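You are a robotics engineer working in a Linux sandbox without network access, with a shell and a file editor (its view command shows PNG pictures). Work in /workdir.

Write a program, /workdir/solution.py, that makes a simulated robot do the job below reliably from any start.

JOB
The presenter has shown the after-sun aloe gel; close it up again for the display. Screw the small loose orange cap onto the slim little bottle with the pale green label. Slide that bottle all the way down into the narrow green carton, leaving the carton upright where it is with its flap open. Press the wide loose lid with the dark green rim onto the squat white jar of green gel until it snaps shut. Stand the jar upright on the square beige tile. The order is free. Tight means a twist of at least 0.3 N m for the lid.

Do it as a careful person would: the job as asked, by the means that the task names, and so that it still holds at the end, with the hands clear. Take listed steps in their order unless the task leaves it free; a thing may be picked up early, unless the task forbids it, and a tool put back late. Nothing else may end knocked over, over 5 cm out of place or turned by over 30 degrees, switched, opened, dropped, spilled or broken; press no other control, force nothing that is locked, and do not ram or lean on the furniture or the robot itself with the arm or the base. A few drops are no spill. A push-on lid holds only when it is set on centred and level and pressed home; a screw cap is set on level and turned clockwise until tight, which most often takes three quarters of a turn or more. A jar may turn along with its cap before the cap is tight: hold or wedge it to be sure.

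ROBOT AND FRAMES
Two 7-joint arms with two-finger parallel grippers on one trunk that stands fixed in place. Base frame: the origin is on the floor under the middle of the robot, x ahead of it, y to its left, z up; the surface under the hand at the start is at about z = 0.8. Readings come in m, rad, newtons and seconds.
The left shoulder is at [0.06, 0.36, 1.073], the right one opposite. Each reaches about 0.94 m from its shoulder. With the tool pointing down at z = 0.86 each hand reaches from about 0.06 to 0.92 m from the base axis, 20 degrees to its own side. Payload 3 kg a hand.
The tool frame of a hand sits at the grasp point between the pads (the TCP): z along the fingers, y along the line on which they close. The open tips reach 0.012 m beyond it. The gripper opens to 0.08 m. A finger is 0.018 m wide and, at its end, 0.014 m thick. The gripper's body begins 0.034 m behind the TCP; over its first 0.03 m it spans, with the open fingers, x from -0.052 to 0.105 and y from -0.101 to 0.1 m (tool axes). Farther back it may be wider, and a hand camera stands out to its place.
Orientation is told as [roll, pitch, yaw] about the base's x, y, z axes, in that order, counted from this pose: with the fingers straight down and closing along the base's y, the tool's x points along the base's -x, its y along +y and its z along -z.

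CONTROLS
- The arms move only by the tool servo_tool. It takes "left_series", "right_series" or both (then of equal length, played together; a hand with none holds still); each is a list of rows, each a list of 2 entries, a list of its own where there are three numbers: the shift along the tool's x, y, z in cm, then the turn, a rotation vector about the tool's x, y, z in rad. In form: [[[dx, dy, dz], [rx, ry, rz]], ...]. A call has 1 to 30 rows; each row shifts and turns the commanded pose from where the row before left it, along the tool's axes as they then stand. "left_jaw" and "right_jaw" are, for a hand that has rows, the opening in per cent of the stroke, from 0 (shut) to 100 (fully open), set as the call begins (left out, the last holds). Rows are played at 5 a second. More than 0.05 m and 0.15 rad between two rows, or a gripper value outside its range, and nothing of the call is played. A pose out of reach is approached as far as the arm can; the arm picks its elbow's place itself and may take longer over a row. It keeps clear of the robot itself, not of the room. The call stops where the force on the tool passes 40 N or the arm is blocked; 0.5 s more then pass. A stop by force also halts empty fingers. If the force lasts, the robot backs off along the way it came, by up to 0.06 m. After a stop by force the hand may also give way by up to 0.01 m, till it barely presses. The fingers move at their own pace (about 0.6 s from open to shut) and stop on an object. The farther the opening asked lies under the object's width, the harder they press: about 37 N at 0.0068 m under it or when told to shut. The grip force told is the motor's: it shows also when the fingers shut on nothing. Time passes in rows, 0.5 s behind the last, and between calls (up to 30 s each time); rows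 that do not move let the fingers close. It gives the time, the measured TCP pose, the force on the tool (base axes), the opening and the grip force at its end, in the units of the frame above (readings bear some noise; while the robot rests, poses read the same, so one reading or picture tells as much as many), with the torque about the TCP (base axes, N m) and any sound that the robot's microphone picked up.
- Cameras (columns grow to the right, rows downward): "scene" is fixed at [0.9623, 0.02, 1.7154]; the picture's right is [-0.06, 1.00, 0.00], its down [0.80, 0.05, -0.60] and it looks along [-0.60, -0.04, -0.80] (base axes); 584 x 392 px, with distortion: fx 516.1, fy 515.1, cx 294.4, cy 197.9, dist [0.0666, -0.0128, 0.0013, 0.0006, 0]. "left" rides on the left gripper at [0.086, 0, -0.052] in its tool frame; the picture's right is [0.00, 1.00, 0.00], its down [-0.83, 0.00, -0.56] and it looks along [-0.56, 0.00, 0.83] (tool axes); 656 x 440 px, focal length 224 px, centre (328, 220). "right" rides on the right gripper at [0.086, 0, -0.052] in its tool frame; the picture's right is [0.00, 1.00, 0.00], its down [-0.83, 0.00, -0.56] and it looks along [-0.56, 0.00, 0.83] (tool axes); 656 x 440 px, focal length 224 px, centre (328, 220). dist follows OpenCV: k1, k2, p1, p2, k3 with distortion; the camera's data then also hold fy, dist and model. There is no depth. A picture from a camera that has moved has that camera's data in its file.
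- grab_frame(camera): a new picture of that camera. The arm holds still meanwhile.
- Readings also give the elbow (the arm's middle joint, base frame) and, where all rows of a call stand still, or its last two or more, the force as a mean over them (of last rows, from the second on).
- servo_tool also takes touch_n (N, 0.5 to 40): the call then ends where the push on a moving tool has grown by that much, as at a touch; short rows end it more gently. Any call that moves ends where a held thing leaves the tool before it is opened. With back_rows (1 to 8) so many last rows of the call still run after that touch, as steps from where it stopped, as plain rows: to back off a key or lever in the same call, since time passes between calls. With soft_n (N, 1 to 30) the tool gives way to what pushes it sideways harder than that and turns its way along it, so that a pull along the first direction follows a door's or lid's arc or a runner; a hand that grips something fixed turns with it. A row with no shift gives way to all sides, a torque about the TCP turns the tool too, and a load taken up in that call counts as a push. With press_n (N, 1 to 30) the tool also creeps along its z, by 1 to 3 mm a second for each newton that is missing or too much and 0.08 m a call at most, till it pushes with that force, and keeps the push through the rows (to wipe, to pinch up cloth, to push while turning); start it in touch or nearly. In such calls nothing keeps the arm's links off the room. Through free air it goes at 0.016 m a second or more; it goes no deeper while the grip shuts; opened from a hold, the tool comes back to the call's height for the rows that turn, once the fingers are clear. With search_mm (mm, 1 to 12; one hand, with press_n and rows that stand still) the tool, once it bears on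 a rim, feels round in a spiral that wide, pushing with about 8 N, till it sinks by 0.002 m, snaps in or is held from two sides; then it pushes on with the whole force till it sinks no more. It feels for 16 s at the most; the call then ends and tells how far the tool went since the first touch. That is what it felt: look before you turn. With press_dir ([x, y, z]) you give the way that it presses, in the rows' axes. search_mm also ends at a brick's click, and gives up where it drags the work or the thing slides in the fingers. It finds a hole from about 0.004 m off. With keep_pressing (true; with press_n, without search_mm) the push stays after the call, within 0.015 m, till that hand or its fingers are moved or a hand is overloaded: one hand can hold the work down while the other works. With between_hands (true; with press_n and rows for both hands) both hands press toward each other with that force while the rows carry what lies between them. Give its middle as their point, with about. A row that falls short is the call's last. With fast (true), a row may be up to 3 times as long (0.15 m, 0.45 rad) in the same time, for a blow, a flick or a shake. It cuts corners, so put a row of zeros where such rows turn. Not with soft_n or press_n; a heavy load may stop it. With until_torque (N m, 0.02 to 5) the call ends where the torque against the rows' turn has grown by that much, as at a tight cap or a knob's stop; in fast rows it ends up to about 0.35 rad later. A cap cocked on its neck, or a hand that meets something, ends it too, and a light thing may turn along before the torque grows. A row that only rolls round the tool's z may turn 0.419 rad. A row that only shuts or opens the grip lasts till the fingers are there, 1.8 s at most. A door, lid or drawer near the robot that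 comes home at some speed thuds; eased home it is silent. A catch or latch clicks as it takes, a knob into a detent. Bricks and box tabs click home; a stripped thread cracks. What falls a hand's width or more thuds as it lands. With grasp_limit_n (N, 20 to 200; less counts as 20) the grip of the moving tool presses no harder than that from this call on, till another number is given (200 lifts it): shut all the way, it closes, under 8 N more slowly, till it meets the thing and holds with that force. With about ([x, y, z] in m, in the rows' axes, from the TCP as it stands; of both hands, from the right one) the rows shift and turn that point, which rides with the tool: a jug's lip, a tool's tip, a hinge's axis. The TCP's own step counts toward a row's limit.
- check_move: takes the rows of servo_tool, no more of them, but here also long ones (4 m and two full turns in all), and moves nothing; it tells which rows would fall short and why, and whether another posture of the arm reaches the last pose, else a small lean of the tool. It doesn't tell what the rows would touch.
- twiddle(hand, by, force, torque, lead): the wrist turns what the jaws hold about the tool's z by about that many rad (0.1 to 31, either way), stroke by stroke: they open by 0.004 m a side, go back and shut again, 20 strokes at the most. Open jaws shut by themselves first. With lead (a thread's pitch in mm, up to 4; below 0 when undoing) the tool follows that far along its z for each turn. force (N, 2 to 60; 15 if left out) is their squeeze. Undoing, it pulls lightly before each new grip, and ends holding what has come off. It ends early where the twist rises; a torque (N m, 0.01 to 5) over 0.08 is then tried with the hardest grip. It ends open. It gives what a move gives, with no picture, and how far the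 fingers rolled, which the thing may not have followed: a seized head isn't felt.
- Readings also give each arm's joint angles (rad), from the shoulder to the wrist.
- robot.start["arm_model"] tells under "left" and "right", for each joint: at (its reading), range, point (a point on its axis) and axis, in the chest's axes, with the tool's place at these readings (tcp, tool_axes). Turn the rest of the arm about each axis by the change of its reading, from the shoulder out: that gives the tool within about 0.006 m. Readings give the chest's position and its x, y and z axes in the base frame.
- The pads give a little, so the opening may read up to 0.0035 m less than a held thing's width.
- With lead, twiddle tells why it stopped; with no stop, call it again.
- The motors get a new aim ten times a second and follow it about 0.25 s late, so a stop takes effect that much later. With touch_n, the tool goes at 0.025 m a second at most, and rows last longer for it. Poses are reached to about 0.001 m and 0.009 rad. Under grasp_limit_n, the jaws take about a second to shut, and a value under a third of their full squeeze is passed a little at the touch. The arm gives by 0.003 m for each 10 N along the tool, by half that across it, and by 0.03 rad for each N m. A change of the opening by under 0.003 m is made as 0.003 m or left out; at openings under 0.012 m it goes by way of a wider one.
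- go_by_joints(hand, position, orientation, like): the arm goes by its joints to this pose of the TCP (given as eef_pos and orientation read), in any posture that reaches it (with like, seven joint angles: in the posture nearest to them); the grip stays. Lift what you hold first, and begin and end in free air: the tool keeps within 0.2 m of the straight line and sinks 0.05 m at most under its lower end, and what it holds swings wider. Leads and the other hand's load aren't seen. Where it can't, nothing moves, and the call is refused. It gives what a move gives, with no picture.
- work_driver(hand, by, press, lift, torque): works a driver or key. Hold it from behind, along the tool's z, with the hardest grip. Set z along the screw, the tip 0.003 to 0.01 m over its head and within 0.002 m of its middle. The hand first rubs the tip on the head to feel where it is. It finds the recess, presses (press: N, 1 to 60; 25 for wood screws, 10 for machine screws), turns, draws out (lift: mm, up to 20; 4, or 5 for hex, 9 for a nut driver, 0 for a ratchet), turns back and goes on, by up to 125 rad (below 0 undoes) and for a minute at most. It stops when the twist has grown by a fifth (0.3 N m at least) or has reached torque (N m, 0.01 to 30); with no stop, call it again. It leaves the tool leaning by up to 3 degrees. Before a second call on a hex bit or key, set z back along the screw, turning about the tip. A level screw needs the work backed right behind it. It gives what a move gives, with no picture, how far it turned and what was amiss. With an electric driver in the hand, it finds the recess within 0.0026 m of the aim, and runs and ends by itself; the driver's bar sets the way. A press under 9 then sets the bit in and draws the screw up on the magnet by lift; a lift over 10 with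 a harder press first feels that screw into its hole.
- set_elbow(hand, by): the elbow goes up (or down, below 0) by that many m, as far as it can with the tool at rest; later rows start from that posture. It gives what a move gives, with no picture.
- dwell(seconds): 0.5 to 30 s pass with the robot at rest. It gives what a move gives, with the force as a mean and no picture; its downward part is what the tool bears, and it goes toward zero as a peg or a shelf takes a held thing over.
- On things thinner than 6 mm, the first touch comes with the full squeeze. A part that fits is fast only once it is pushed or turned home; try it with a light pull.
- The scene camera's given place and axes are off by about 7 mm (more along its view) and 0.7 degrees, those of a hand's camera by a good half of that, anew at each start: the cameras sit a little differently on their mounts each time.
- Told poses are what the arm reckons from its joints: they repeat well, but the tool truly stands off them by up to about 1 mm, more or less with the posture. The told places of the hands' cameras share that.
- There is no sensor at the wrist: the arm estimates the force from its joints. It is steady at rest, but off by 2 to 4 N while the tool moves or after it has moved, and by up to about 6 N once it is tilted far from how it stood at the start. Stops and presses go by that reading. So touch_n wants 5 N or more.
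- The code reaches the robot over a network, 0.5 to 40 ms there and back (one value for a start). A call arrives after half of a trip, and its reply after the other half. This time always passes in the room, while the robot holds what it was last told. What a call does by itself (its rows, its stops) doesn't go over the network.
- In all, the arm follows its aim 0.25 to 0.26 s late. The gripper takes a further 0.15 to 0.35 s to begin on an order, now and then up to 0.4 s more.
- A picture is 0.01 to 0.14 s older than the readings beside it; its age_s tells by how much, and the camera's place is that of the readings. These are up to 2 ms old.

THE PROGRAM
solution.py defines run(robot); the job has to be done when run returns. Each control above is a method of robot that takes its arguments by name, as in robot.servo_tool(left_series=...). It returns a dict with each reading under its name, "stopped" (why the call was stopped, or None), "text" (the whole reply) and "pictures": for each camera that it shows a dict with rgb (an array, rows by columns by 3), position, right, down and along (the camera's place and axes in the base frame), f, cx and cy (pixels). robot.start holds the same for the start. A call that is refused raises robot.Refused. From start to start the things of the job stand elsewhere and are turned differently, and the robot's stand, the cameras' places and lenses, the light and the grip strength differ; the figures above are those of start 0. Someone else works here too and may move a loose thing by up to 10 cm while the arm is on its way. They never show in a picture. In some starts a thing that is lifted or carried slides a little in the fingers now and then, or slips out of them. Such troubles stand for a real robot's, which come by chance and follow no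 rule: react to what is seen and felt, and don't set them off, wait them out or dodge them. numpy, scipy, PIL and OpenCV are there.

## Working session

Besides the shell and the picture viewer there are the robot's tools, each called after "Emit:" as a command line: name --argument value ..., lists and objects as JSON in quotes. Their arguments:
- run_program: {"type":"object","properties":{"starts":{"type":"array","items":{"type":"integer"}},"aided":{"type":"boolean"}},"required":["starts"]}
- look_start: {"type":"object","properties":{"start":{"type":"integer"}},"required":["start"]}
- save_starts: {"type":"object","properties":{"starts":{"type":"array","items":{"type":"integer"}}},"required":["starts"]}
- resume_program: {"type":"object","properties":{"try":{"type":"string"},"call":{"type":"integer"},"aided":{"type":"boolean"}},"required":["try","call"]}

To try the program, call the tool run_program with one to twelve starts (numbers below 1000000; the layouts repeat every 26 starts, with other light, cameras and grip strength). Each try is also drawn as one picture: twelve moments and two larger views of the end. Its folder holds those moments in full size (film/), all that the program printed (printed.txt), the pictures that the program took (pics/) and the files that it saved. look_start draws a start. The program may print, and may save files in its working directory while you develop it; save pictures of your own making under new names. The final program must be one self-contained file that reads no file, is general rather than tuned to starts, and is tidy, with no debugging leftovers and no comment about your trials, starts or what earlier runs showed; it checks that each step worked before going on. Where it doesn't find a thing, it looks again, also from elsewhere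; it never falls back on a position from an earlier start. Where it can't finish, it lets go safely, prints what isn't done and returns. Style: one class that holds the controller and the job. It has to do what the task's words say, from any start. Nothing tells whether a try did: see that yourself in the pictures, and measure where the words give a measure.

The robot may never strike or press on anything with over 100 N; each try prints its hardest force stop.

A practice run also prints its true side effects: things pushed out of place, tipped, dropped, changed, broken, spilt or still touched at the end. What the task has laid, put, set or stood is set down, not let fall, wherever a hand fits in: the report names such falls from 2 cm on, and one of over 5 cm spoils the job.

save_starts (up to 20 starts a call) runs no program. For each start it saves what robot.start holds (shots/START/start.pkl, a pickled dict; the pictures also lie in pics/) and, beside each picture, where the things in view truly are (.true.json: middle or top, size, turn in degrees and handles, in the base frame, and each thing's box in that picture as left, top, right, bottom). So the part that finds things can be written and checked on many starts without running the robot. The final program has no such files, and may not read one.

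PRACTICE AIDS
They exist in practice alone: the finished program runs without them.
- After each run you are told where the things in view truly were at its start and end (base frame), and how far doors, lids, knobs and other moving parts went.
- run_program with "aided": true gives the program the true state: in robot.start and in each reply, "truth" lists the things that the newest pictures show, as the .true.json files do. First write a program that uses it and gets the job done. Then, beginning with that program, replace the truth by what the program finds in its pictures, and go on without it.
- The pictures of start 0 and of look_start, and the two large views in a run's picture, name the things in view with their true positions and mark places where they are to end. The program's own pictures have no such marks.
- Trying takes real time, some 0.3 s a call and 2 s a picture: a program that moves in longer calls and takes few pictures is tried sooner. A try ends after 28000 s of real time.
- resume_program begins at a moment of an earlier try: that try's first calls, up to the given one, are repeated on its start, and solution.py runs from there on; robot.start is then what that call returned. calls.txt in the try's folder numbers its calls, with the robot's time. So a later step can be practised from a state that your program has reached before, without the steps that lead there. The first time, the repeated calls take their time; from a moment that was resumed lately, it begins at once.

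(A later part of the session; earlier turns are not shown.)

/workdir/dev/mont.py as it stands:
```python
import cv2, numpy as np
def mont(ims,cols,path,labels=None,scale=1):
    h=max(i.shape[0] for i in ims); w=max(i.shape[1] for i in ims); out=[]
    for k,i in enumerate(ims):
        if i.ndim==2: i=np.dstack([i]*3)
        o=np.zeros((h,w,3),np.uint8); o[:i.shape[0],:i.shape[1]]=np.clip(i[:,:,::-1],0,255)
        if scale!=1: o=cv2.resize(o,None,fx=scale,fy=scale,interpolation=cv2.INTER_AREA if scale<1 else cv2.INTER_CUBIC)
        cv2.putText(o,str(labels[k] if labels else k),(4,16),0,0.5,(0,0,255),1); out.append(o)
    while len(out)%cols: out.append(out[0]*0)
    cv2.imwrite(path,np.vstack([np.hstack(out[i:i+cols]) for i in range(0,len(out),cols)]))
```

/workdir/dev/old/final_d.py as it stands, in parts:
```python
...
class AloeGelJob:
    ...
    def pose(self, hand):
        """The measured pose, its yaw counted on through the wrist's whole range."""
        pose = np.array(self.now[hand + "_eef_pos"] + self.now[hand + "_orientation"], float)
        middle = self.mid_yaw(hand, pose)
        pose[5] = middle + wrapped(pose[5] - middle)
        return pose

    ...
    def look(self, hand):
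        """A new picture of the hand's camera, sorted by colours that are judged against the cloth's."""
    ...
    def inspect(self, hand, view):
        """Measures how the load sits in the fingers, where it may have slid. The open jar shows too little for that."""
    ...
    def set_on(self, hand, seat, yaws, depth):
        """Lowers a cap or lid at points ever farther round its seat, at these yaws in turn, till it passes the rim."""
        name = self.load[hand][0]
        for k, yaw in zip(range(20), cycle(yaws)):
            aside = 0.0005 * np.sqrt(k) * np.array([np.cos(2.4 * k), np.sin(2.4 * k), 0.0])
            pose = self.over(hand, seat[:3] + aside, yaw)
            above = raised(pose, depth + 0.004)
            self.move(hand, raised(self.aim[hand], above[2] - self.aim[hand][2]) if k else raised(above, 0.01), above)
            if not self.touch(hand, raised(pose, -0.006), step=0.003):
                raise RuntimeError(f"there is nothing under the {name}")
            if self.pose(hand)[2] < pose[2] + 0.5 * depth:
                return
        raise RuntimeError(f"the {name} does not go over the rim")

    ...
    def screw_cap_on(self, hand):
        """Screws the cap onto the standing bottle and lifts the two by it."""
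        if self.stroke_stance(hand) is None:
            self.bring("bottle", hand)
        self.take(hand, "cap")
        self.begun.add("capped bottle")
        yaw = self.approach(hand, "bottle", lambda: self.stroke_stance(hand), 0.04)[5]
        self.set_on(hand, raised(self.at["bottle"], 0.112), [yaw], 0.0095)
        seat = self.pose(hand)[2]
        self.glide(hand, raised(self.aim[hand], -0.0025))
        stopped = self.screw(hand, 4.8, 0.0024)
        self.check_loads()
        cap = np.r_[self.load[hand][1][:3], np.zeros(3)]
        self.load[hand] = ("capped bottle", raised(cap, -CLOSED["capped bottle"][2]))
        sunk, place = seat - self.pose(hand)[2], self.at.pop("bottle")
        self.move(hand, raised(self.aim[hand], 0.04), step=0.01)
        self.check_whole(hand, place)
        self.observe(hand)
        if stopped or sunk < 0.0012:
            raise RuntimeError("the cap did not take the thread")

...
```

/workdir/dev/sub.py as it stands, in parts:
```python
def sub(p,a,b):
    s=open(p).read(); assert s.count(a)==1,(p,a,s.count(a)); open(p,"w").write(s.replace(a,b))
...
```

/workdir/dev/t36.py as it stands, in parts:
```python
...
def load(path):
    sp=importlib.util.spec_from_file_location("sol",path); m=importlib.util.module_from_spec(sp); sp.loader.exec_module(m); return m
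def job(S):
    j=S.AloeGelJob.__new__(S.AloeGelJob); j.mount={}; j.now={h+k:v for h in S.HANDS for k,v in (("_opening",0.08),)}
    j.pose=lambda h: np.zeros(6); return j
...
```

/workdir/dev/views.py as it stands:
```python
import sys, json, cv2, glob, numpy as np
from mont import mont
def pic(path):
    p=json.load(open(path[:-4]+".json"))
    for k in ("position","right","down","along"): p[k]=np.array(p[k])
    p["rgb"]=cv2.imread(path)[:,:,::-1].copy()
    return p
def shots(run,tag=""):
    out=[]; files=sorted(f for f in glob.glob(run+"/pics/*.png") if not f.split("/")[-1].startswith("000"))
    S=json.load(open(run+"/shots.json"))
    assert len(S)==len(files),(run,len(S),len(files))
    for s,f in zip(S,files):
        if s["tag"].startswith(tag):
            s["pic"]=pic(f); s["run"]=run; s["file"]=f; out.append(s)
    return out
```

```bash
cd /workdir/dev && cat ends.py | head -60; python ends.py 045; for r in ../runs/045_*; do echo $r; cat $r/printed.txt; done
```

```text
import sys,glob,pickle,numpy as np,cv2
from views import pic
from mont import mont
SC=pickle.load(open("scenes.pkl","rb"))
def px(p,P):
    d=P-p["position"]; z=d@p["along"]; return np.array([p["cx"]+p["f"]*(d@p["right"])/z,p["cy"]+p["f"]*(d@p["down"])/z]),z
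ims=[];labs=[]
for r in sorted(glob.glob("/workdir/runs/"+sys.argv[1]+"*")):
    n=int(r.split("start")[1]); L=n%26
    at=SC[L][0] if L in SC else {23:dict(carton=[.547,-.111],tile=[.413,.011]),24:dict(carton=[.392,-.077],tile=[.423,-.243])}[L]; P=[pic(f) for f in sorted(glob.glob(r+"/pics/*.png"))[-4:]]
    for name,z,size in (("carton",.93,.045),("tile",.84,.07)):
        X=np.r_[at[name][:2],z]
        def merit(p):
            (u,v),d=px(p,X); ray=p["position"]-X
            return (ray[2]/np.linalg.norm(ray) if name=="carton" else -abs(ray[2]/np.linalg.norm(ray)-.8)) -10*(not(25<u<630 and 20<v<270))
        p=max(P,key=merit); (u,v),d=px(p,X); h=size*p["f"]/d
        M=np.array([[80/h,0,80-80*u/h],[0,80/h,80-80*v/h]]); ims.append(cv2.warpAffine(p["rgb"],M,(160,160),flags=cv2.INTER_CUBIC)); labs.append(n)
mont(ims,8,"v/a.png",labs)
../runs/045_start3076
../runs/045_start3077
../runs/045_start3078
../runs/045_start3079
Setback: the bottle slipped out of the left hand
../runs/045_start3080
../runs/045_start3081
../runs/045_start3082
../runs/045_start3083
../runs/045_start3084
../runs/045_start3085
../runs/045_start3086
../runs/045_start3087
Setback: the lid does not go over the rim
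```

View /workdir/dev/v/a.png

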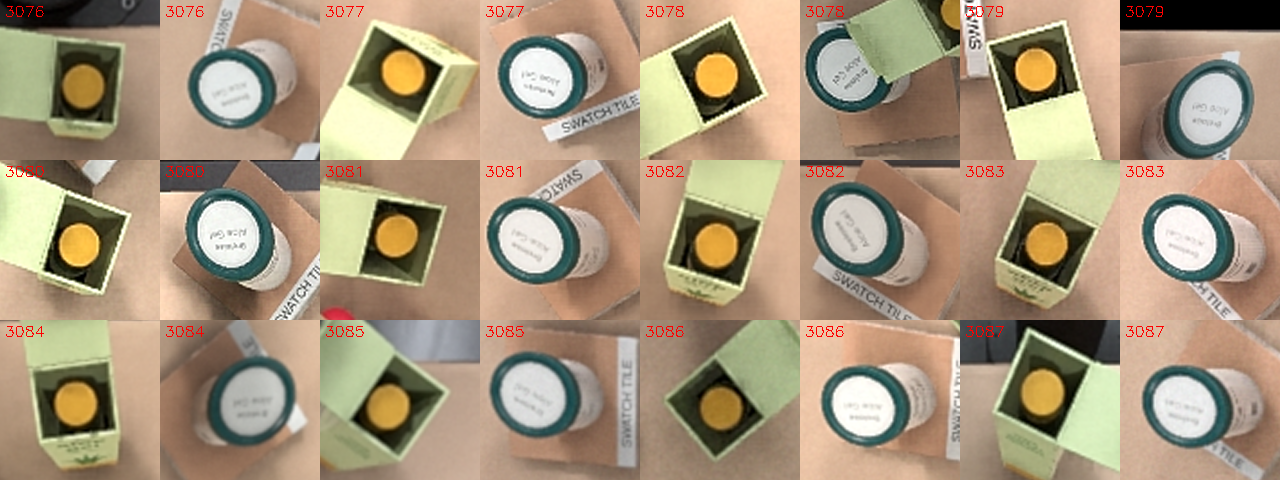

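```bash
cd /workdir/dev && cat sq.py; python sq.py 045_start3087 | head -230 | cut -c1-170 | sed -n 60,200p
```

```text
import sys,glob,os
r=glob.glob("/workdir/runs/"+sys.argv[1]+"*")[0]
pics=[os.path.basename(f)[:-4] for f in sorted(glob.glob(r+"/pics/*.png")) if "/000" not in f]; k=0; last=0; out=[]
for l in open(r+"/calls.txt"):
    w=l.split()
    if not w or not w[0].isdigit(): continue
    t=float(w[1])
    if w[-1]=="grab_frame": out.append(f"[#{w[0]} t{t:.0f} {pics[k]}]"); k+=1
    else: out.append(f"{t-last:.1f}")
    last=t
print(" ".join(out))
```

View /workdir/runs/045_start3087/film.png

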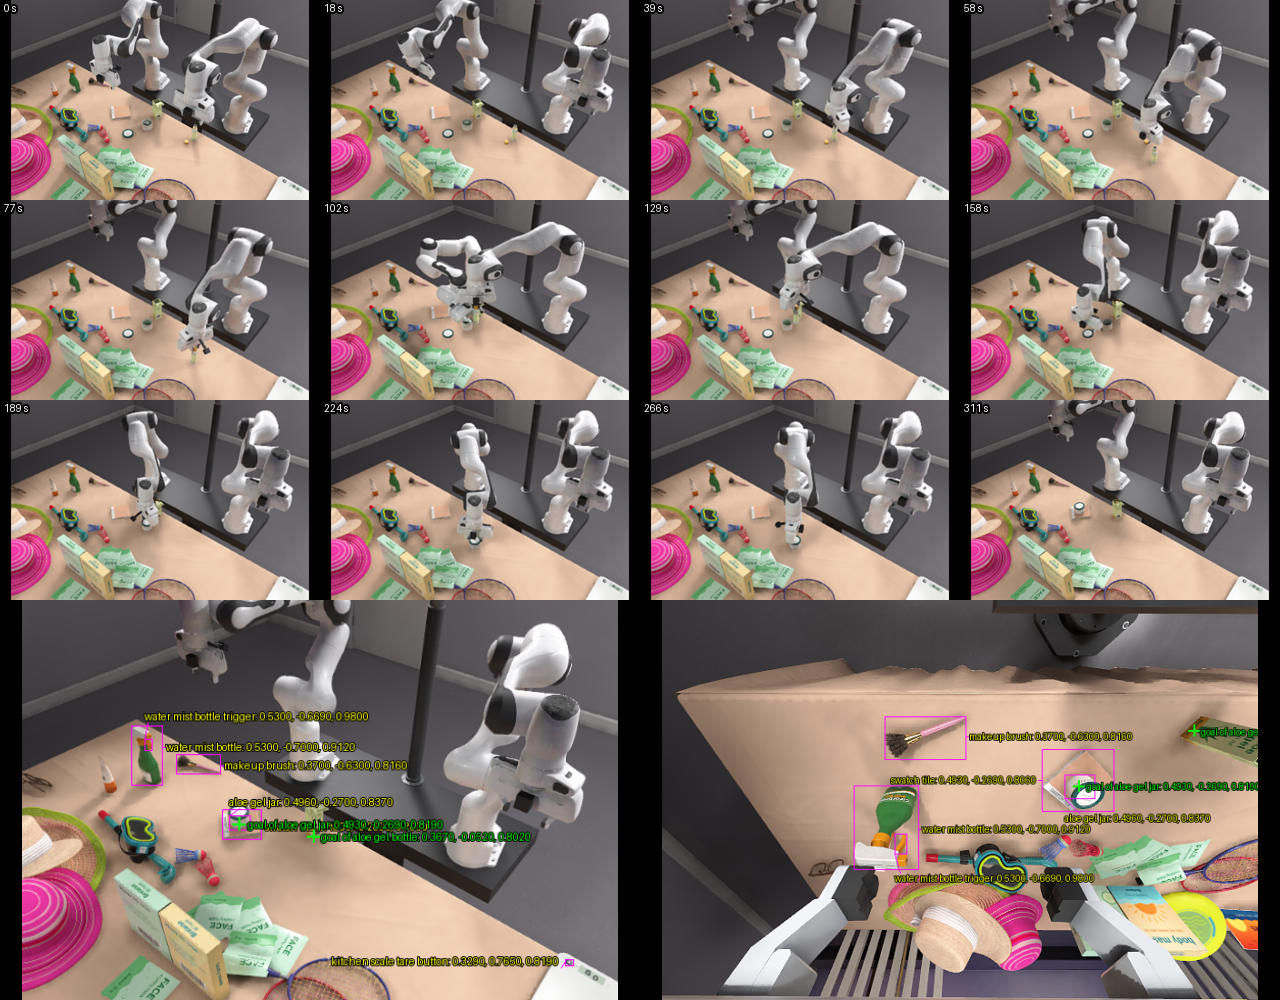

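```bash
cd /workdir/dev && python sq.py 045_start3087; cat t41.py | head -40; ls ../runs/045_start3087/pics | grep png
```

```text
2.6 2.1 0.7 2.9 [#5 t8 006_left] 3.1 [#7 t11 009_left] 3.1 0.7 2.9 [#11 t18 014_right] 3.0 [#13 t21 016_right] 3.8 4.4 2.7 [#17 t32 022_left] 1.4 [#19 t33 024_left] 1.8 1.5 1.8 1.2 0.9 [#25 t41 031_left] 2.5 3.9 1.2 1.5 1.1 1.0 0.7 1.5 [#34 t54 042_left] 2.3 [#36 t56 044_left] 1.5 1.5 1.6 1.2 0.9 [#42 t63 052_left] 3.8 [#44 t67 054_left] 1.3 1.8 0.8 6.5 2.7 1.5 [#51 t82 063_left] [#52 t82 064_left] 7.1 [#54 t89 067_left] 1.3 0.7 5.7 1.4 2.3 1.5 1.5 0.9 1.0 0.9 0.9 1.1 0.9 1.0 0.9 0.9 0.9 0.8 1.2 1.4 1.1 0.7 1.8 1.5 2.5 5.0 2.9 [#82 t132 101_left] 2.7 5.3 1.3 1.3 1.2 1.3 3.6 2.8 4.3 [#92 t155 113_right] 2.5 [#94 t158 116_right] 1.6 1.5 1.6 1.2 0.9 [#100 t165 122_right] 4.7 [#102 t169 125_right] 1.4 1.3 1.1 1.3 1.1 1.2 1.1 1.2 1.1 1.2 1.1 1.3 1.2 1.3 1.1 1.2 1.1 1.3 1.3 1.2 1.1 1.2 1.1 1.3 1.1 1.3 1.1 1.2 1.1 1.3 1.1 1.2 1.1 1.2 1.1 1.2 1.1 1.3 1.1 1.2 1.7 [#144 t219 171_right] 5.7 1.0 1.2 1.4 0.9 1.6 3.8 1.4 2.1 [#154 t238 183_left] 2.6 [#156 t240 185_left] 3.9 0.7 2.2 [#160 t247 189_right] 1.8 [#162 t249 191_right] 3.1 7.4 4.3 [#166 t264 196_right] 1.8 [#168 t266 199_right] 1.3 1.5 1.7 1.1 0.9 [#174 t272 205_right] [#175 t272 206_right] 3.9 [#177 t276 208_right] 1.7 4.4 1.2 1.4 1.1 1.0 1.3 2.7 0.7 2.9 [#188 t294 220_left] 2.6 [#190 t297 223_left] 3.8 0.7 2.9 [#194 t304 227_right] 2.6 [#196 t307 229_right] 3.8
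import sys,glob,json,os,re
from t36 import *
S=load("old/final_c.py")
def view_of(f,j,opening):
    p=pic(f); j.robot=NS(grab_frame=lambda camera:{"pictures":{camera:p}}); h="left" if "left" in f else "right"
    j.now={h+"_opening":opening}; return j.look(h),h
def measure(run):
    fs=sorted(glob.glob(run+"/pics/*.png")); j=job(S); j.mount={h:(0.,S.MOUNT) for h in S.HANDS}; j.chance=np.random.default_rng(0)
    for h in S.HANDS: view_of([f for f in fs if h in f and "/000" not in f][0],j,0.08)
    out=[]
    for f in fs:
        if "/000" in f: continue
        z=json.load(open(f[:-4]+".json"))
        if abs(z["along"][2]+0.827)>0.03: continue
        v,h=view_of(f,j,0.024)
        at=S.project(v,np.array([[-0.009,0,-0.012]]))[0]
        if S.pixels(v.colour["amber"],at)<0.3: continue
        j.load={h:("capped bottle",np.array([0,0,-0.127,0,0,0.]))}
        try: j.inspect(h,v)
        except RuntimeError: continue
        out.append((os.path.basename(f)[:5],round(z["position"][2],2),round(1e3*j.load[h][1][2],1)))
    return out
if __name__=="__main__":
    for r in sys.argv[1:]: print(os.path.basename(r),[(a,b,float(c)) for a,b,c in measure(r)],open(r+"/printed.txt").read().replace("Setback: ","").split("\n")[:2],flush=True)
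000_left.png
000_right.png
000_scene.png
006_left.png
009_left.png
014_right.png
016_right.png
022_left.png
024_left.png
031_left.png
042_left.png
044_left.png
052_left.png
054_left.png
063_left.png
064_left.png
067_left.png
101_left.png
113_right.png
116_right.png
122_right.png
125_right.png
171_right.png
183_left.png
185_left.png
189_right.png
191_right.png
196_right.png
199_right.png
205_right.png
206_right.png
208_right.png
220_left.png
223_left.png
227_right.png
229_right.png
```

```bash
cd /workdir/dev && python - <<'E'
import cv2,numpy as np
r="../runs/045_start3087/pics/"
ims=[cv2.imread(r+f+".png") for f in ("116_right","122_right","125_right","171_right")]
cv2.imwrite("v/b.png",np.vstack([np.hstack(ims[:2]),np.hstack(ims[2:])]))
E
cat t36.py | head -40; cat views.py | head -30
```

```text
import sys,glob,importlib.util,numpy as np,cv2
from types import SimpleNamespace as NS
from scipy.spatial.transform import Rotation as R
from views import pic
from mont import mont
def load(path):
    sp=importlib.util.spec_from_file_location("sol",path); m=importlib.util.module_from_spec(sp); sp.loader.exec_module(m); return m
def job(S):
    j=S.AloeGelJob.__new__(S.AloeGelJob); j.mount={}; j.now={h+k:v for h in S.HANDS for k,v in (("_opening",0.08),)}
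    j.pose=lambda h: np.zeros(6); return j
def raw(S,f):
    p=pic(f); j=job(S); got=[]
    j.robot=NS(grab_frame=lambda camera:{"pictures":{camera:p}})
    j.calibrate=lambda *a:(got.append(a[-1]),S.MOUNT)[1]
    j.look("left"); return p,got[0]
def delta(S,m): return np.r_[1e3*(m[0]-S.MOUNT[0]),np.degrees(R.from_matrix(m[1]@S.MOUNT[1].T).as_rotvec())]
def draw(S,p,view,m):
    im=cv2.resize(p["rgb"],None,fx=3,fy=3,interpolation=cv2.INTER_CUBIC)
    v=S.altered(view,mount=m,pose=np.zeros(6))
    for pad in S.PADS:
        h=cv2.convexHull(((S.project(v,pad)+.5)*3).astype(np.int32)); cv2.polylines(im,[h],True,(255,0,0),1)
    return im[3*220:3*400,3*150:3*510]
if __name__=="__main__":
    S=load("old/final_b.py"); ims=[]; labs=[]
    for f in sys.argv[1:]:
        p,v=raw(S,f); m=job(S).calibrate(v); print(f,delta(S,m).round(1)); ims.append(draw(S,p,v,m)); labs.append(f[-30:])
    mont(ims,1,"v/a.png",labs)
import sys, json, cv2, glob, numpy as np
from mont import mont
def pic(path):
    p=json.load(open(path[:-4]+".json"))
    for k in ("position","right","down","along"): p[k]=np.array(p[k])
    p["rgb"]=cv2.imread(path)[:,:,::-1].copy()
    return p
def shots(run,tag=""):
    out=[]; files=sorted(f for f in glob.glob(run+"/pics/*.png") if not f.split("/")[-1].startswith("000"))
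    S=json.load(open(run+"/shots.json"))
    assert len(S)==len(files),(run,len(S),len(files))
    for s,f in zip(S,files):
        if s["tag"].startswith(tag):
            s["pic"]=pic(f); s["run"]=run; s["file"]=f; out.append(s)
    return out
```

View /workdir/dev/v/b.png

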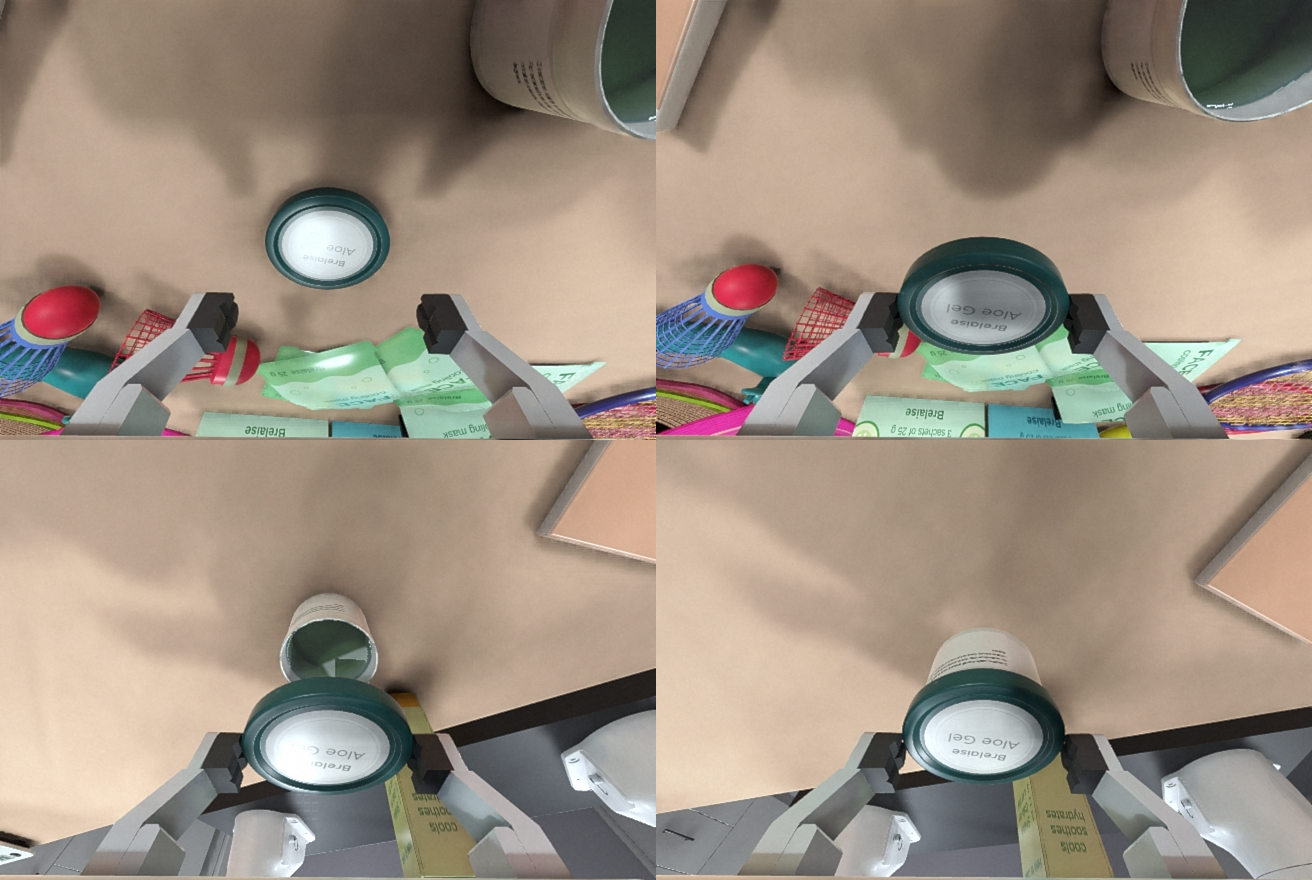

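```bash
cd /workdir/dev && cat > t42.py <<'E'
import sys,glob,json,os
from t36 import *
S=load("old/final_d.py")
def view_of(f,j,opening):
    p=pic(f); j.robot=NS(grab_frame=lambda camera:{"pictures":{camera:p}}); h="left" if "left" in f else "right"
    j.now={h+"_opening":opening}; return j.look(h),h
run="../runs/045_start3087"
fs=sorted(glob.glob(run+"/pics/*.png")); j=job(S); j.mount={h:(0.,S.MOUNT) for h in S.HANDS}; j.chance=np.random.default_rng(0)
for h in S.HANDS: view_of([f for f in fs if h in f and "/000" not in f][0],j,0.08)
for n in ("122","125","171","205","206","208"):
    f=f"{run}/pics/{n}_right.png"; v,h=view_of(f,j,0.071)
    j.load={h:("lid",np.array([0,0,-0.0142,0,0,0.]))}
    try:
        j.inspect(h,v); g=j.load[h][1]; print(n,(1e3*g[:3]).round(1),np.degrees(g[3:]).round(1))
    except RuntimeError as e: print(n,e)
E
python t42.py
```

```text
122 [  0.3   0.  -14.5] [-0.4  0.4  0. ]
125 [  0.3  -0.  -14.4] [-0.6  0.2  0. ]
171 [  0.4   0.  -19.7] [-0.2  0.3  0. ]
205 the lid does not sit well in the fingers
206 the lid does not sit well in the fingers
208 [ 1.2  0.2 -9.5] [0.4 4.7 0. ]
```

```bash
cd /workdir && sed -n 100,148p runs/045_start3087/calls.txt; cat > solution.py <<'E'
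def run(robot):
    s = robot.start
    print({k: s.get(k) for k in ("time", "right_eef_pos", "right_ft_force", "right_opening", "heard", "stopped")})
    print(s.get("text"))
E
```

```text
100 164.7 s grab_frame
101 169.4 s servo_tool
102 169.4 s grab_frame
103 170.8 s servo_tool
104 172.1 s servo_tool
105 173.2 s servo_tool
106 174.5 s servo_tool
107 175.6 s servo_tool
108 176.8 s servo_tool
109 177.9 s servo_tool
110 179.1 s servo_tool
111 180.2 s servo_tool
112 181.4 s servo_tool
113 182.5 s servo_tool
114 183.8 s servo_tool
115 185.0 s servo_tool
116 186.3 s servo_tool
117 187.4 s servo_tool
118 188.6 s servo_tool
119 189.7 s servo_tool
120 191.0 s servo_tool
121 192.3 s servo_tool
122 193.5 s servo_tool
123 194.6 s servo_tool
124 195.8 s servo_tool
125 196.9 s servo_tool
126 198.2 s servo_tool
127 199.3 s servo_tool
128 200.6 s servo_tool
129 201.7 s servo_tool
130 202.9 s servo_tool
131 204.0 s servo_tool
132 205.3 s servo_tool
133 206.4 s servo_tool
134 207.6 s servo_tool
135 208.7 s servo_tool
136 209.9 s servo_tool
137 211.0 s servo_tool
138 212.2 s servo_tool
139 213.3 s servo_tool
140 214.6 s servo_tool
141 215.7 s servo_tool
142 216.9 s servo_tool
143 218.6 s servo_tool
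144 218.6 s grab_frame
145 224.3 s servo_tool
146 225.3 s servo_tool
147 226.5 s servo_tool
148 227.9 s servo_tool
```

Emit:
resume_program --try "045_start3087" --call 104

```text
start 3087: the program ran to its end; ended at 172 s after 0 calls; force stops 0; side effects: gel jar/cap is still touched; picture: runs/046_start3087/film.png
truly, at the start (base frame, m): aloe gel bottle middle [0.38, 0.249, 0.861], turned -119.0 degrees; gel carton top [0.367, -0.052, 0.802], turned -24.0 degrees; aloe gel jar middle [0.483, -0.034, 0.825], turned -152.0 degrees; swatch tile middle [0.493, -0.269, 0.806], turned 52.0 degrees; blue shuttlecock middle [0.705, -0.268, 0.821], turned 25.0 degrees; pink shuttlecock middle [0.718, -0.166, 0.821], turned -41.0 degrees; lid middle [0.6, -0.09, 0.805], turned -90.0 degrees; gel carton lid middle [0.384, -0.015, 0.94], turned to 170.0 degrees (shut 0.0, open 170.0); gel carton tuck flap middle [0.391, 0.0, 0.95], turned to 19.5 degrees (shut 0.0, open 80.0); diving mask middle [0.766, -0.436, 0.85], turned -90.0 degrees; gel carton middle [0.367, -0.052, 0.868], turned -24.0 degrees; lid middle [0.43, 0.23, 0.808], turned -90.0 degrees; face mask box lid middle [0.954, -0.105, 1.005], turned to -0.0 degrees (shut 0.0, open 170.0); snorkel middle [0.786, -0.446, 0.824], turned -90.0 degrees; face mask sachet middle [0.798, -0.04, 0.807]; face mask sachet middle [0.8, -0.04, 0.802]
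truly, at the end (base frame, m): gel carton top [0.367, -0.052, 0.802], turned -24.0 degrees; aloe gel jar middle [0.484, -0.035, 0.825], turned -152.0 degrees; swatch tile middle [0.493, -0.269, 0.806], turned 52.0 degrees; lid middle [0.484, -0.034, 0.849], turned 51.0 degrees; gel carton middle [0.367, -0.052, 0.868], turned -24.0 degrees; gel carton lid middle [0.384, -0.015, 0.94], turned to 170.0 degrees (shut 0.0, open 170.0); gel carton tuck flap middle [0.391, 0.0, 0.95], turned to 19.5 degrees (shut 0.0, open 80.0); lid middle [0.366, -0.052, 0.919], turned -90.0 degrees; pink shuttlecock middle [0.718, -0.166, 0.821], turned -41.0 degrees; face mask sachet middle [0.762, 0.035, 0.804]; blue shuttlecock middle [0.705, -0.268, 0.821], turned 25.0 degrees; face mask sachet middle [0.798, -0.04, 0.807]; face mask sachet middle [0.8, -0.04, 0.802]; face mask sachet middle [0.77, 0.152, 0.802]; face mask sachet middle [0.835, 0.122, 0.814]; kitchen scale tare button middle [0.329, 0.765, 0.819], slid to -0.0 (shut 0.0, open 0.002)
truly, parts that move: gel carton lid turns from 0 (shut) to 170 (open) degrees: 170 at the start, 170 to 170 on the way, 170 at the end; gel carton tuck flap turns from 0 (shut) to 80 (open) degrees: 19.5 at the start, 19.5 to 19.5 on the way, 19.5 at the end; face mask box lid turns from 0 (shut) to 170 (open) degrees: -0 at the start, -0 to -0 on the way, -0 at the end; water mist bottle trigger turns from 0 (shut) to 20 (open) degrees: -0 at the start, -0 to -0 on the way, -0 at the end; kitchen scale tare button slides from 0 (shut) to 2 (open) mm: -0 at the start, -0 to -0 on the way, -0 at the end; body mask box lid turns from 0 (shut) to 170 (open) degrees: -0 at the start, -0 to -0 on the way, -0 at the end
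{'time': 172.1, 'right_eef_pos': [0.4846, -0.0344, 0.8632], 'right_ft_force': [-1.6, 0.9, -2.5], 'right_opening': 0.0694, 'heard': 'snap', 'stopped': "stopped in row 4 (right hand): the force on the tool changed by as much as was asked; the commanded pose now lies on the row's line, as far along as the tool got"}
time: 172.1
left_eef_pos: [0.33, 0.5591, 1.2021]
left_orientation: [0.002, 0.0, 0.001]
left_ft_force: [1.3, -1.6, -0.4]
left_torque: [0.2, 0.14, 0.01]
left_opening: 0.032
left_gripper_force: 0.1
left_joint angles: [-0.438, -0.719, -0.14, 2.382, -0.094, 1.473, -0.534]
left_elbow: [-0.0769, 0.308, 1.3649]
right_eef_pos: [0.4846, -0.0344, 0.8632]
right_orientation: [0.009, 0.003, 2.665]
right_ft_force: [-1.6, 0.9, -2.5]
right_torque: [0.0, -0.25, 0.21]
right_opening: 0.0694
right_gripper_force: 34.7
right_joint angles: [0.126, 0.349, 0.513, 2.264, -0.314, 0.6, -1.789]
right_elbow: [0.2291, -0.298, 1.345]
right joints allow a turn about the tool's z of: [4.189, -2.269]
chest position: [0.0001, -0.0, 1.0729]
chest axes: [[1.0, 0.0, 0.0], [0.0, 1.0, 0.0], [0.0, 0.0, 1.0]]
heard: snap
stopped in row 4 (right hand): the force on the tool changed by as much as was asked; the commanded pose now lies on the row's line, as far along as the tool got
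```

```bash
cd /workdir/dev && cp -r src old/src_c10 && cat sub.py build.sh && grep -n "heard" src/*.py && ./build.sh final && cmp ../solution.py old/final_d.py; ls ../runs/041_start3053/ ../runs/041_start3053/pics | head -150 | tr '\n' ' '
```

```text
def sub(p,a,b):
    s=open(p).read(); assert s.count(a)==1,(p,a,s.count(a)); open(p,"w").write(s.replace(a,b))
def between(p,a,b,new):
    s=open(p).read(); i=s.index(a); k=s.index(b,i); open(p,"w").write(s[:i]+new+s[k:])
A,B,C,D,X="src/a_head.py","src/b_motion.py","src/c_vision.py","src/d_job.py","src/x_dev.py"
#!/bin/bash
# build.sh final | build.sh TAIL
cd /workdir/dev/src
if [ "$1" = final ]; then cat a_head.py b_motion.py c_vision.py d_job.py z_run.py > ../../solution.py
else cat a_head.py b_motion.py c_vision.py d_job.py x_dev.py y_$1.py > ../../solution.py; fi
python -m py_compile ../../solution.py && wc -l ../../solution.py
src/a_head.py:284:        self.heard = ""
src/b_motion.py:17:        self.heard += str(reply.get("heard", ""))
src/d_job.py:397:        self.heard = ""
src/d_job.py:401:            if "snap" in self.heard or self.now[hand + "_ft_force"][2] > 26:
src/d_job.py:403:        if "snap" not in self.heard:
src/x_aided.py:22:        print(f"{self.calls} t{n['time']:.0f} {'/'.join(who)} {hand[0]} {n[hand+'_eef_pos']}{n[hand+'_orientation']} F{n[hand+'_ft_force']} Tz{n[hand+'_torque'][2]} o{n[hand+'_opening']} g{n[hand+'_gripper_force']} {('TOUCH' if 'as much as was asked' in (s or '') else s or '')[:120]} {n.pop('heard', '')} {' '.join(ch)}".replace(", ", ","), file=self.f, flush=True)
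src/x_dev.py:23:        print(f"{self.calls} t{n['time']:.0f} {self.who()} {hand[0]} {n[hand+'_eef_pos']}{n[hand+'_orientation']} F{n[hand+'_ft_force']} Tz{n[hand+'_torque'][2]}/{n[OTHER[hand]+'_torque'][2]} o{n[hand+"_opening"]} g{n[hand+"_gripper_force"]} {("E", n[hand+"_elbow"], np.round(n[hand+"_joint angles"],2).tolist()) if self.JOINTS or abs(n[hand+"_orientation"][1]) > 0.5 else ""} {('TOUCH' if 'as much as was asked' in (s or '') else s or '')[:120]} {n.pop('heard', '')} {' '.join(ch)}".replace(", ", ","), file=self.f, flush=True)
src/y_elbow.py:6:    j = Dev.__new__(Dev); j.robot = robot; j.now = dict(s); j.heard = ""; j.load = {h: None for h in HANDS}; j.gap = {h: STROKE for h in HANDS}
1234 ../../solution.py
../runs/041_start3053/: calls.txt film film.png pics printed.txt solution.py  ../runs/041_start3053/pics: 000_left.json 000_left.png 000_right.json 000_right.png 000_scene.json 000_scene.png 006_left.json 006_left.png 009_left.json 009_left.png 014_right.json 014_right.png 016_right.json 016_right.png 022_left.json 022_left.png 025_left.json 025_left.png 032_left.json 032_left.png 044_left.json 044_left.png 046_left.json 046_left.png 053_left.json 053_left.png 056_left.json 056_left.png 064_left.json 064_left.png 065_left.json 065_left.png 069_left.json 069_left.png 099_left.json 099_left.png 105_left.json 105_left.png 107_left.json 107_left.png 112_right.json 112_right.png 114_right.json 114_right.png 119_left.json 119_left.png 125_right.json 125_right.png 130_left.json 130_left.png 134_right.json 134_right.png 140_left.json 140_left.png 142_left.json 142_left.png 149_left.json 149_left.png 151_left.json 151_left.png 159_left.json 159_left.png 171_left.json 171_left.png 173_left.json 173_left.png 178_right.json 178_right.png 182_right.json 182_right.png 187_left.json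 187_left.png 191_right.json 191_right.png 196_left.json 196_left.png 200_right.json 200_right.png 206_left.json 206_left.png 208_left.json 208_left.png 212_right.json 212_right.png 214_right.json 214_right.png 219_left.json 219_left.png 223_right.json 223_right.png 229_left.json 229_left.png 234_right.json 234_right.png 239_left.json 239_left.png 241_left.json 241_left.png 245_right.json 245_right.png 247_right.json 247_right.png 252_left.json 252_left.png 256_right.json 256_right.png 261_left.json 261_left.png 265_right.json 265_right.png 271_left.json 271_left.png 273_left.json 273_left.png 277_right.json 277_right.png 279_right.json 279_right.png 284_left.json 284_left.png 288_right.json 288_right.png 292_left.json 292_left.png 296_right.json 296_right.png 301_left.json 301_left.png 303_left.json 303_left.png 307_right.json 307_right.png 309_right.json 309_right.png 314_left.json 314_left.png 318_right.json 318_right.png 322_left.json 322_left.png 327_right.json 
```

View /workdir/runs/041_start3053/film.png

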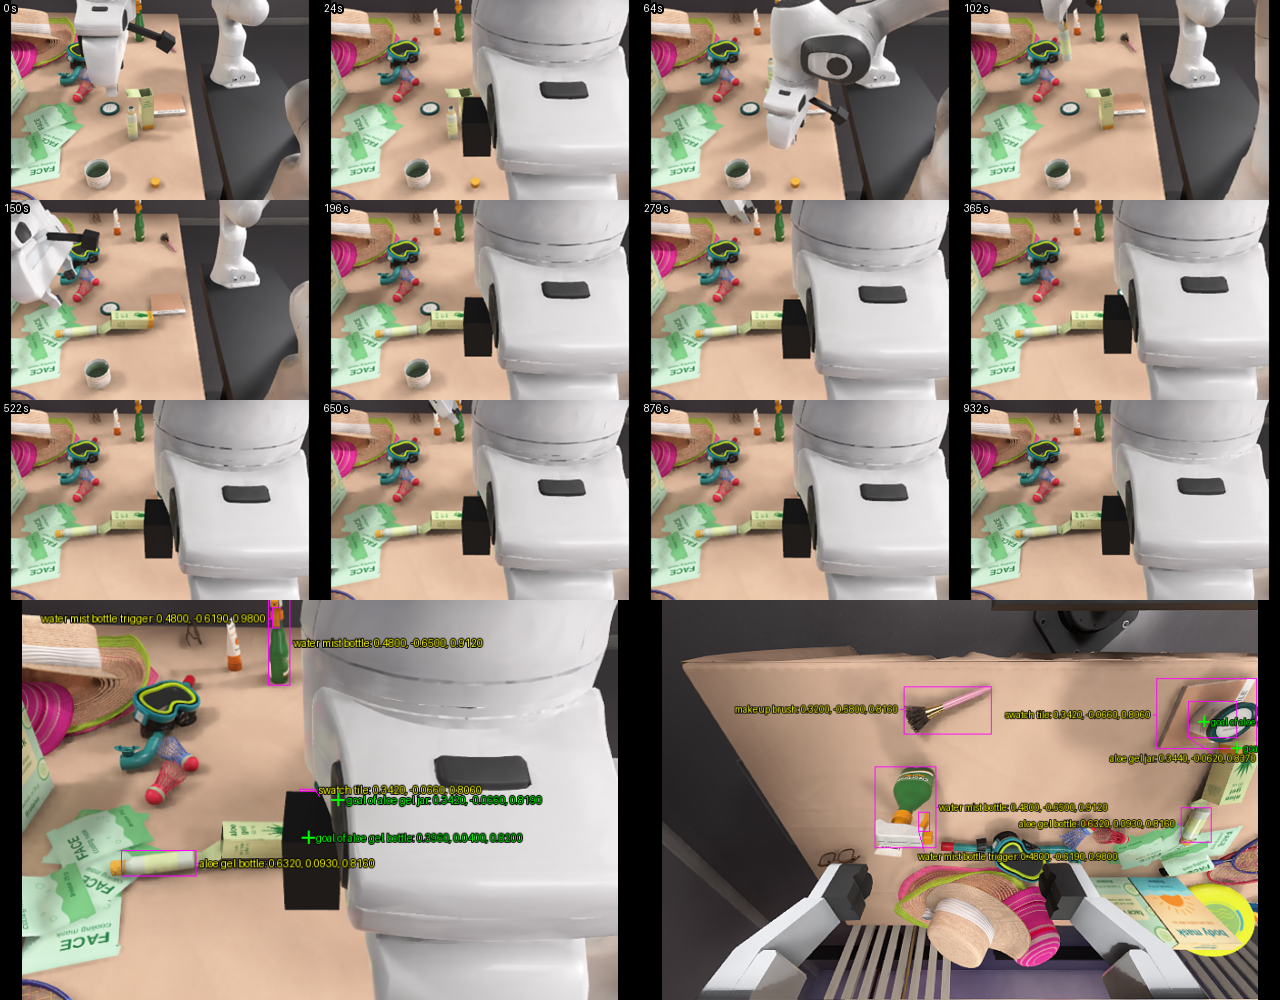

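```bash
cd /workdir/dev && python - <<'E'
import cv2,numpy as np
r="../runs/041_start3053/pics/"
ims=[]
for f in ("099_left","107_left","114_right","119_left"):
    im=cv2.imread(r+f+".png"); ims.append(cv2.resize(im[0:300,128:528],None,fx=1.6,fy=1.6,interpolation=cv2.INTER_CUBIC))
cv2.imwrite("v/b.png",np.vstack([np.hstack(ims[:2]),np.hstack(ims[2:])]))
E
python sq.py 041_start3053 | cut -c1-900; cat ../runs/041_start3053/printed.txt
```

```text
3.1 1.9 0.8 2.1 [#5 t8 006_left] 2.3 [#7 t10 009_left] 3.8 0.7 2.9 [#11 t18 014_right] 3.0 [#13 t21 016_right] 3.8 5.6 4.2 [#17 t34 022_left] 1.8 [#19 t36 025_left] 2.2 1.5 1.6 1.1 0.9 [#25 t43 032_left] 7.6 4.3 1.2 1.4 1.1 1.0 0.8 3.0 [#34 t64 044_left] 1.8 [#36 t66 046_left] 1.4 1.5 1.8 1.1 1.0 [#42 t72 053_left] 6.5 [#44 t79 056_left] 1.8 2.0 0.7 6.5 2.7 1.5 [#51 t94 064_left] [#52 t94 065_left] 7.9 1.4 [#55 t104 069_left] 1.5 1.4 4.9 1.3 1.3 1.5 0.9 0.9 1.0 0.8 1.0 0.9 0.9 0.9 0.9 0.9 0.7 1.1 0.7 1.4 1.5 2.5 5.6 3.0 [#80 t141 099_left] 0.7 3.7 2.0 2.2 [#85 t150 105_left] 1.7 [#87 t151 107_left] 3.0 0.7 2.9 [#91 t158 112_right] 1.8 [#93 t160 114_right] 3.9 8.7 3.1 [#97 t176 119_left] 3.1 1.4 3.1 0.7 [#102 t184 125_right] 3.1 9.4 3.3 [#106 t200 130_left] 2.6 0.7 2.5 [#110 t205 134_right] 2.6 12.9 3.9 [#114 t225 140_left] 1.9 [#116 t227 142_left] 1.6 1.5 1.4 1.1 0.9 [#122 t233 149_left]
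Setback: the capped bottle slipped out of the left hand
Setback: the carton is not to be seen
Setback: the carton is not to be seen
Setback: the carton is not to be seen
Setback: the carton is not to be seen
Setback: the carton is not to be seen
Setback: the carton is not to be seen
Setback: the carton is not to be seen
Setback: the carton is not to be seen
Setback: the carton is not to be seen
Not done: the bottle is not capped and boxed where the carton stood
```

View /workdir/dev/v/b.png

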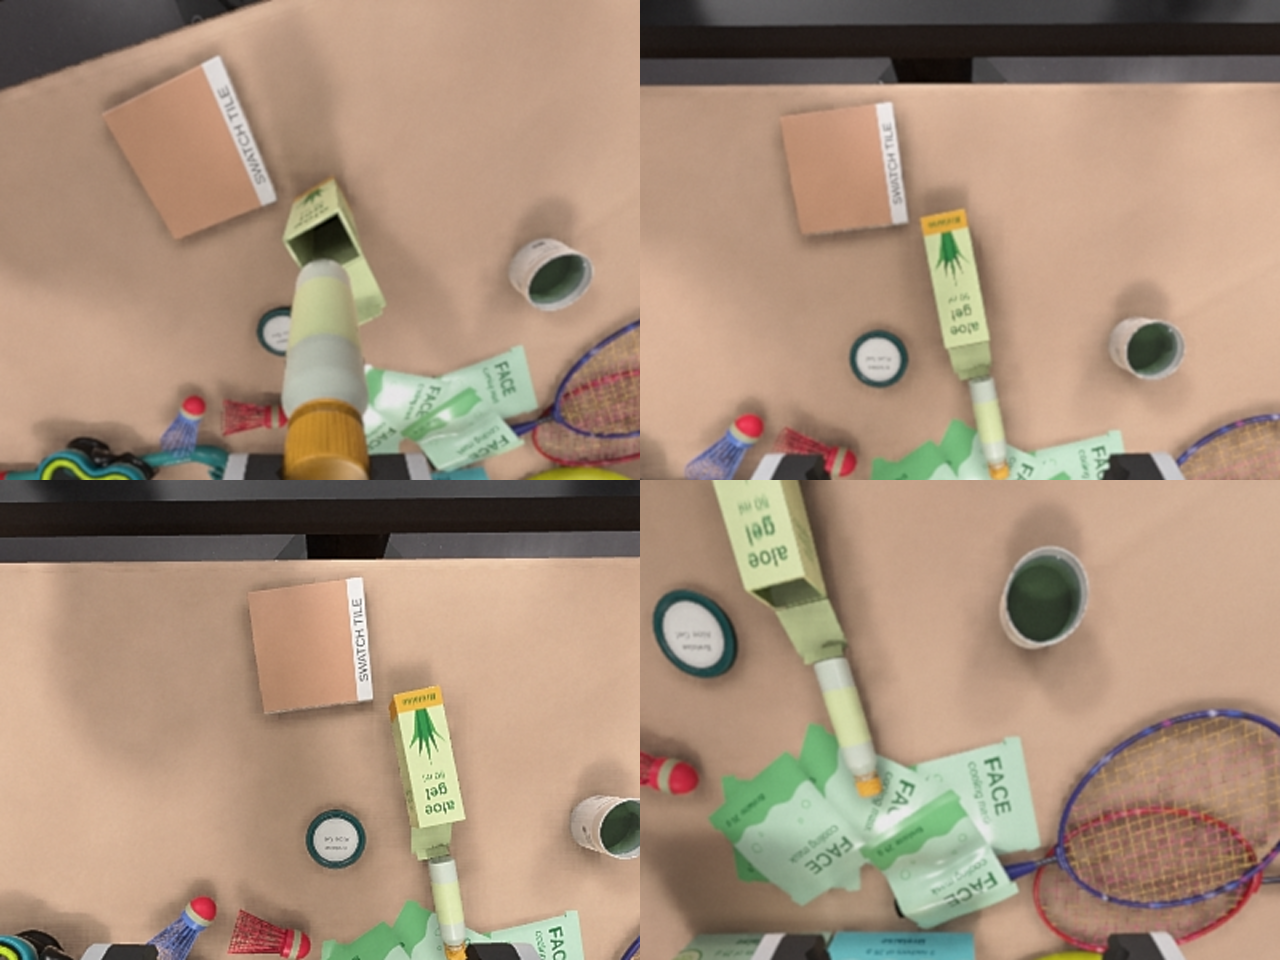

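```bash
cd /workdir/dev && python - <<'E'
from sub import *
sub(D,'''        name = self.load[hand][0]
        for k, yaw in zip(range(20), cycle(yaws)):''','''        name, self.heard = self.load[hand][0], ""
        for k, yaw in zip(range(20), cycle(yaws)):''')
sub(D,'''            if self.pose(hand)[2] < pose[2] + 0.5 * depth:
''','''            if "snap" in self.heard or self.pose(hand)[2] < pose[2] + 0.5 * depth:
''')
sub(D,'''        self.heard = ""
        self.set_on(''','''        self.set_on(''')
E
./build.sh final; diff old/final_d.py ../solution.py; cp ../solution.py old/final_e.py
```

```text
1233 ../../solution.py
904c904
<         name = self.load[hand][0]
---
>         name, self.heard = self.load[hand][0], ""
912c912
<             if self.pose(hand)[2] < pose[2] + 0.5 * depth:
---
>             if "snap" in self.heard or self.pose(hand)[2] < pose[2] + 0.5 * depth:
1157d1156
<         self.heard = ""
```

Emit:
run_program --starts '[3087]'

```text
start 3087: the program ran to its end; ended at 333 s after 199 calls; force stops 0; side effects: none; picture: runs/047_start3087/film.png
truly, at the start (base frame, m): aloe gel bottle middle [0.38, 0.249, 0.861], turned -119.0 degrees; gel carton top [0.367, -0.052, 0.802], turned -24.0 degrees; aloe gel jar middle [0.483, -0.034, 0.825], turned -152.0 degrees; swatch tile middle [0.493, -0.269, 0.806], turned 52.0 degrees; blue shuttlecock middle [0.705, -0.268, 0.821], turned 25.0 degrees; pink shuttlecock middle [0.718, -0.166, 0.821], turned -41.0 degrees; lid middle [0.6, -0.09, 0.805], turned -90.0 degrees; gel carton lid middle [0.384, -0.015, 0.94], turned to 170.0 degrees (shut 0.0, open 170.0); gel carton tuck flap middle [0.391, 0.0, 0.95], turned to 19.5 degrees (shut 0.0, open 80.0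); diving mask middle [0.766, -0.436, 0.85], turned -90.0 degrees; gel carton middle [0.367, -0.052, 0.868], turned -24.0 degrees; lid middle [0.43, 0.23, 0.808], turned -90.0 degrees; face mask box lid middle [0.954, -0.105, 1.005], turned to -0.0 degrees (shut 0.0, open 170.0); snorkel middle [0.786, -0.446, 0.824], turned -90.0 degrees; face mask sachet middle [0.798, -0.04, 0.807]; face mask sachet middle [0.8, -0.04, 0.802]
truly, at the end (base frame, m): gel carton top [0.367, -0.052, 0.802], turned -24.0 degrees; aloe gel jar middle [0.495, -0.269, 0.837], turned -27.0 degrees; swatch tile middle [0.493, -0.269, 0.806], turned 52.0 degrees; water mist bottle trigger middle [0.53, -0.669, 0.98], turned to -0.0 degrees (shut 0.0, open 20.0); water mist bottle middle [0.53, -0.7, 0.912], turned -90.0 degrees; makeup brush middle [0.37, -0.63, 0.816], turned -70.0 degrees; kitchen scale tare button middle [0.329, 0.765, 0.819], slid to -0.0 (shut 0.0, open 0.002)
truly, parts that move: gel carton lid turns from 0 (shut) to 170 (open) degrees: 170 at the start, 170 to 170 on the way, 170 at the end; gel carton tuck flap turns from 0 (shut) to 80 (open) degrees: 19.5 at the start, 19.5 to 19.5 on the way, 19.5 at the end; face mask box lid turns from 0 (shut) to 170 (open) degrees: -0 at the start, -0 to -0 on the way, -0 at the end; water mist bottle trigger turns from 0 (shut) to 20 (open) degrees: -0 at the start, -0 to -0 on the way, -0 at the end; kitchen scale tare button slides from 0 (shut) to 2 (open) mm: -0 at the start, -0 to -0 on the way, -0 at the end; body mask box lid turns from 0 (shut) to 170 (open) degrees: -0 at the start, -0 to -0 on the way, -0 at the end
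Setback: the right hand did not arrive: stopped in row 18 (right hand): the held thing left the tool; the commanded pose is now the measured one
Setback: only the lid came along
```

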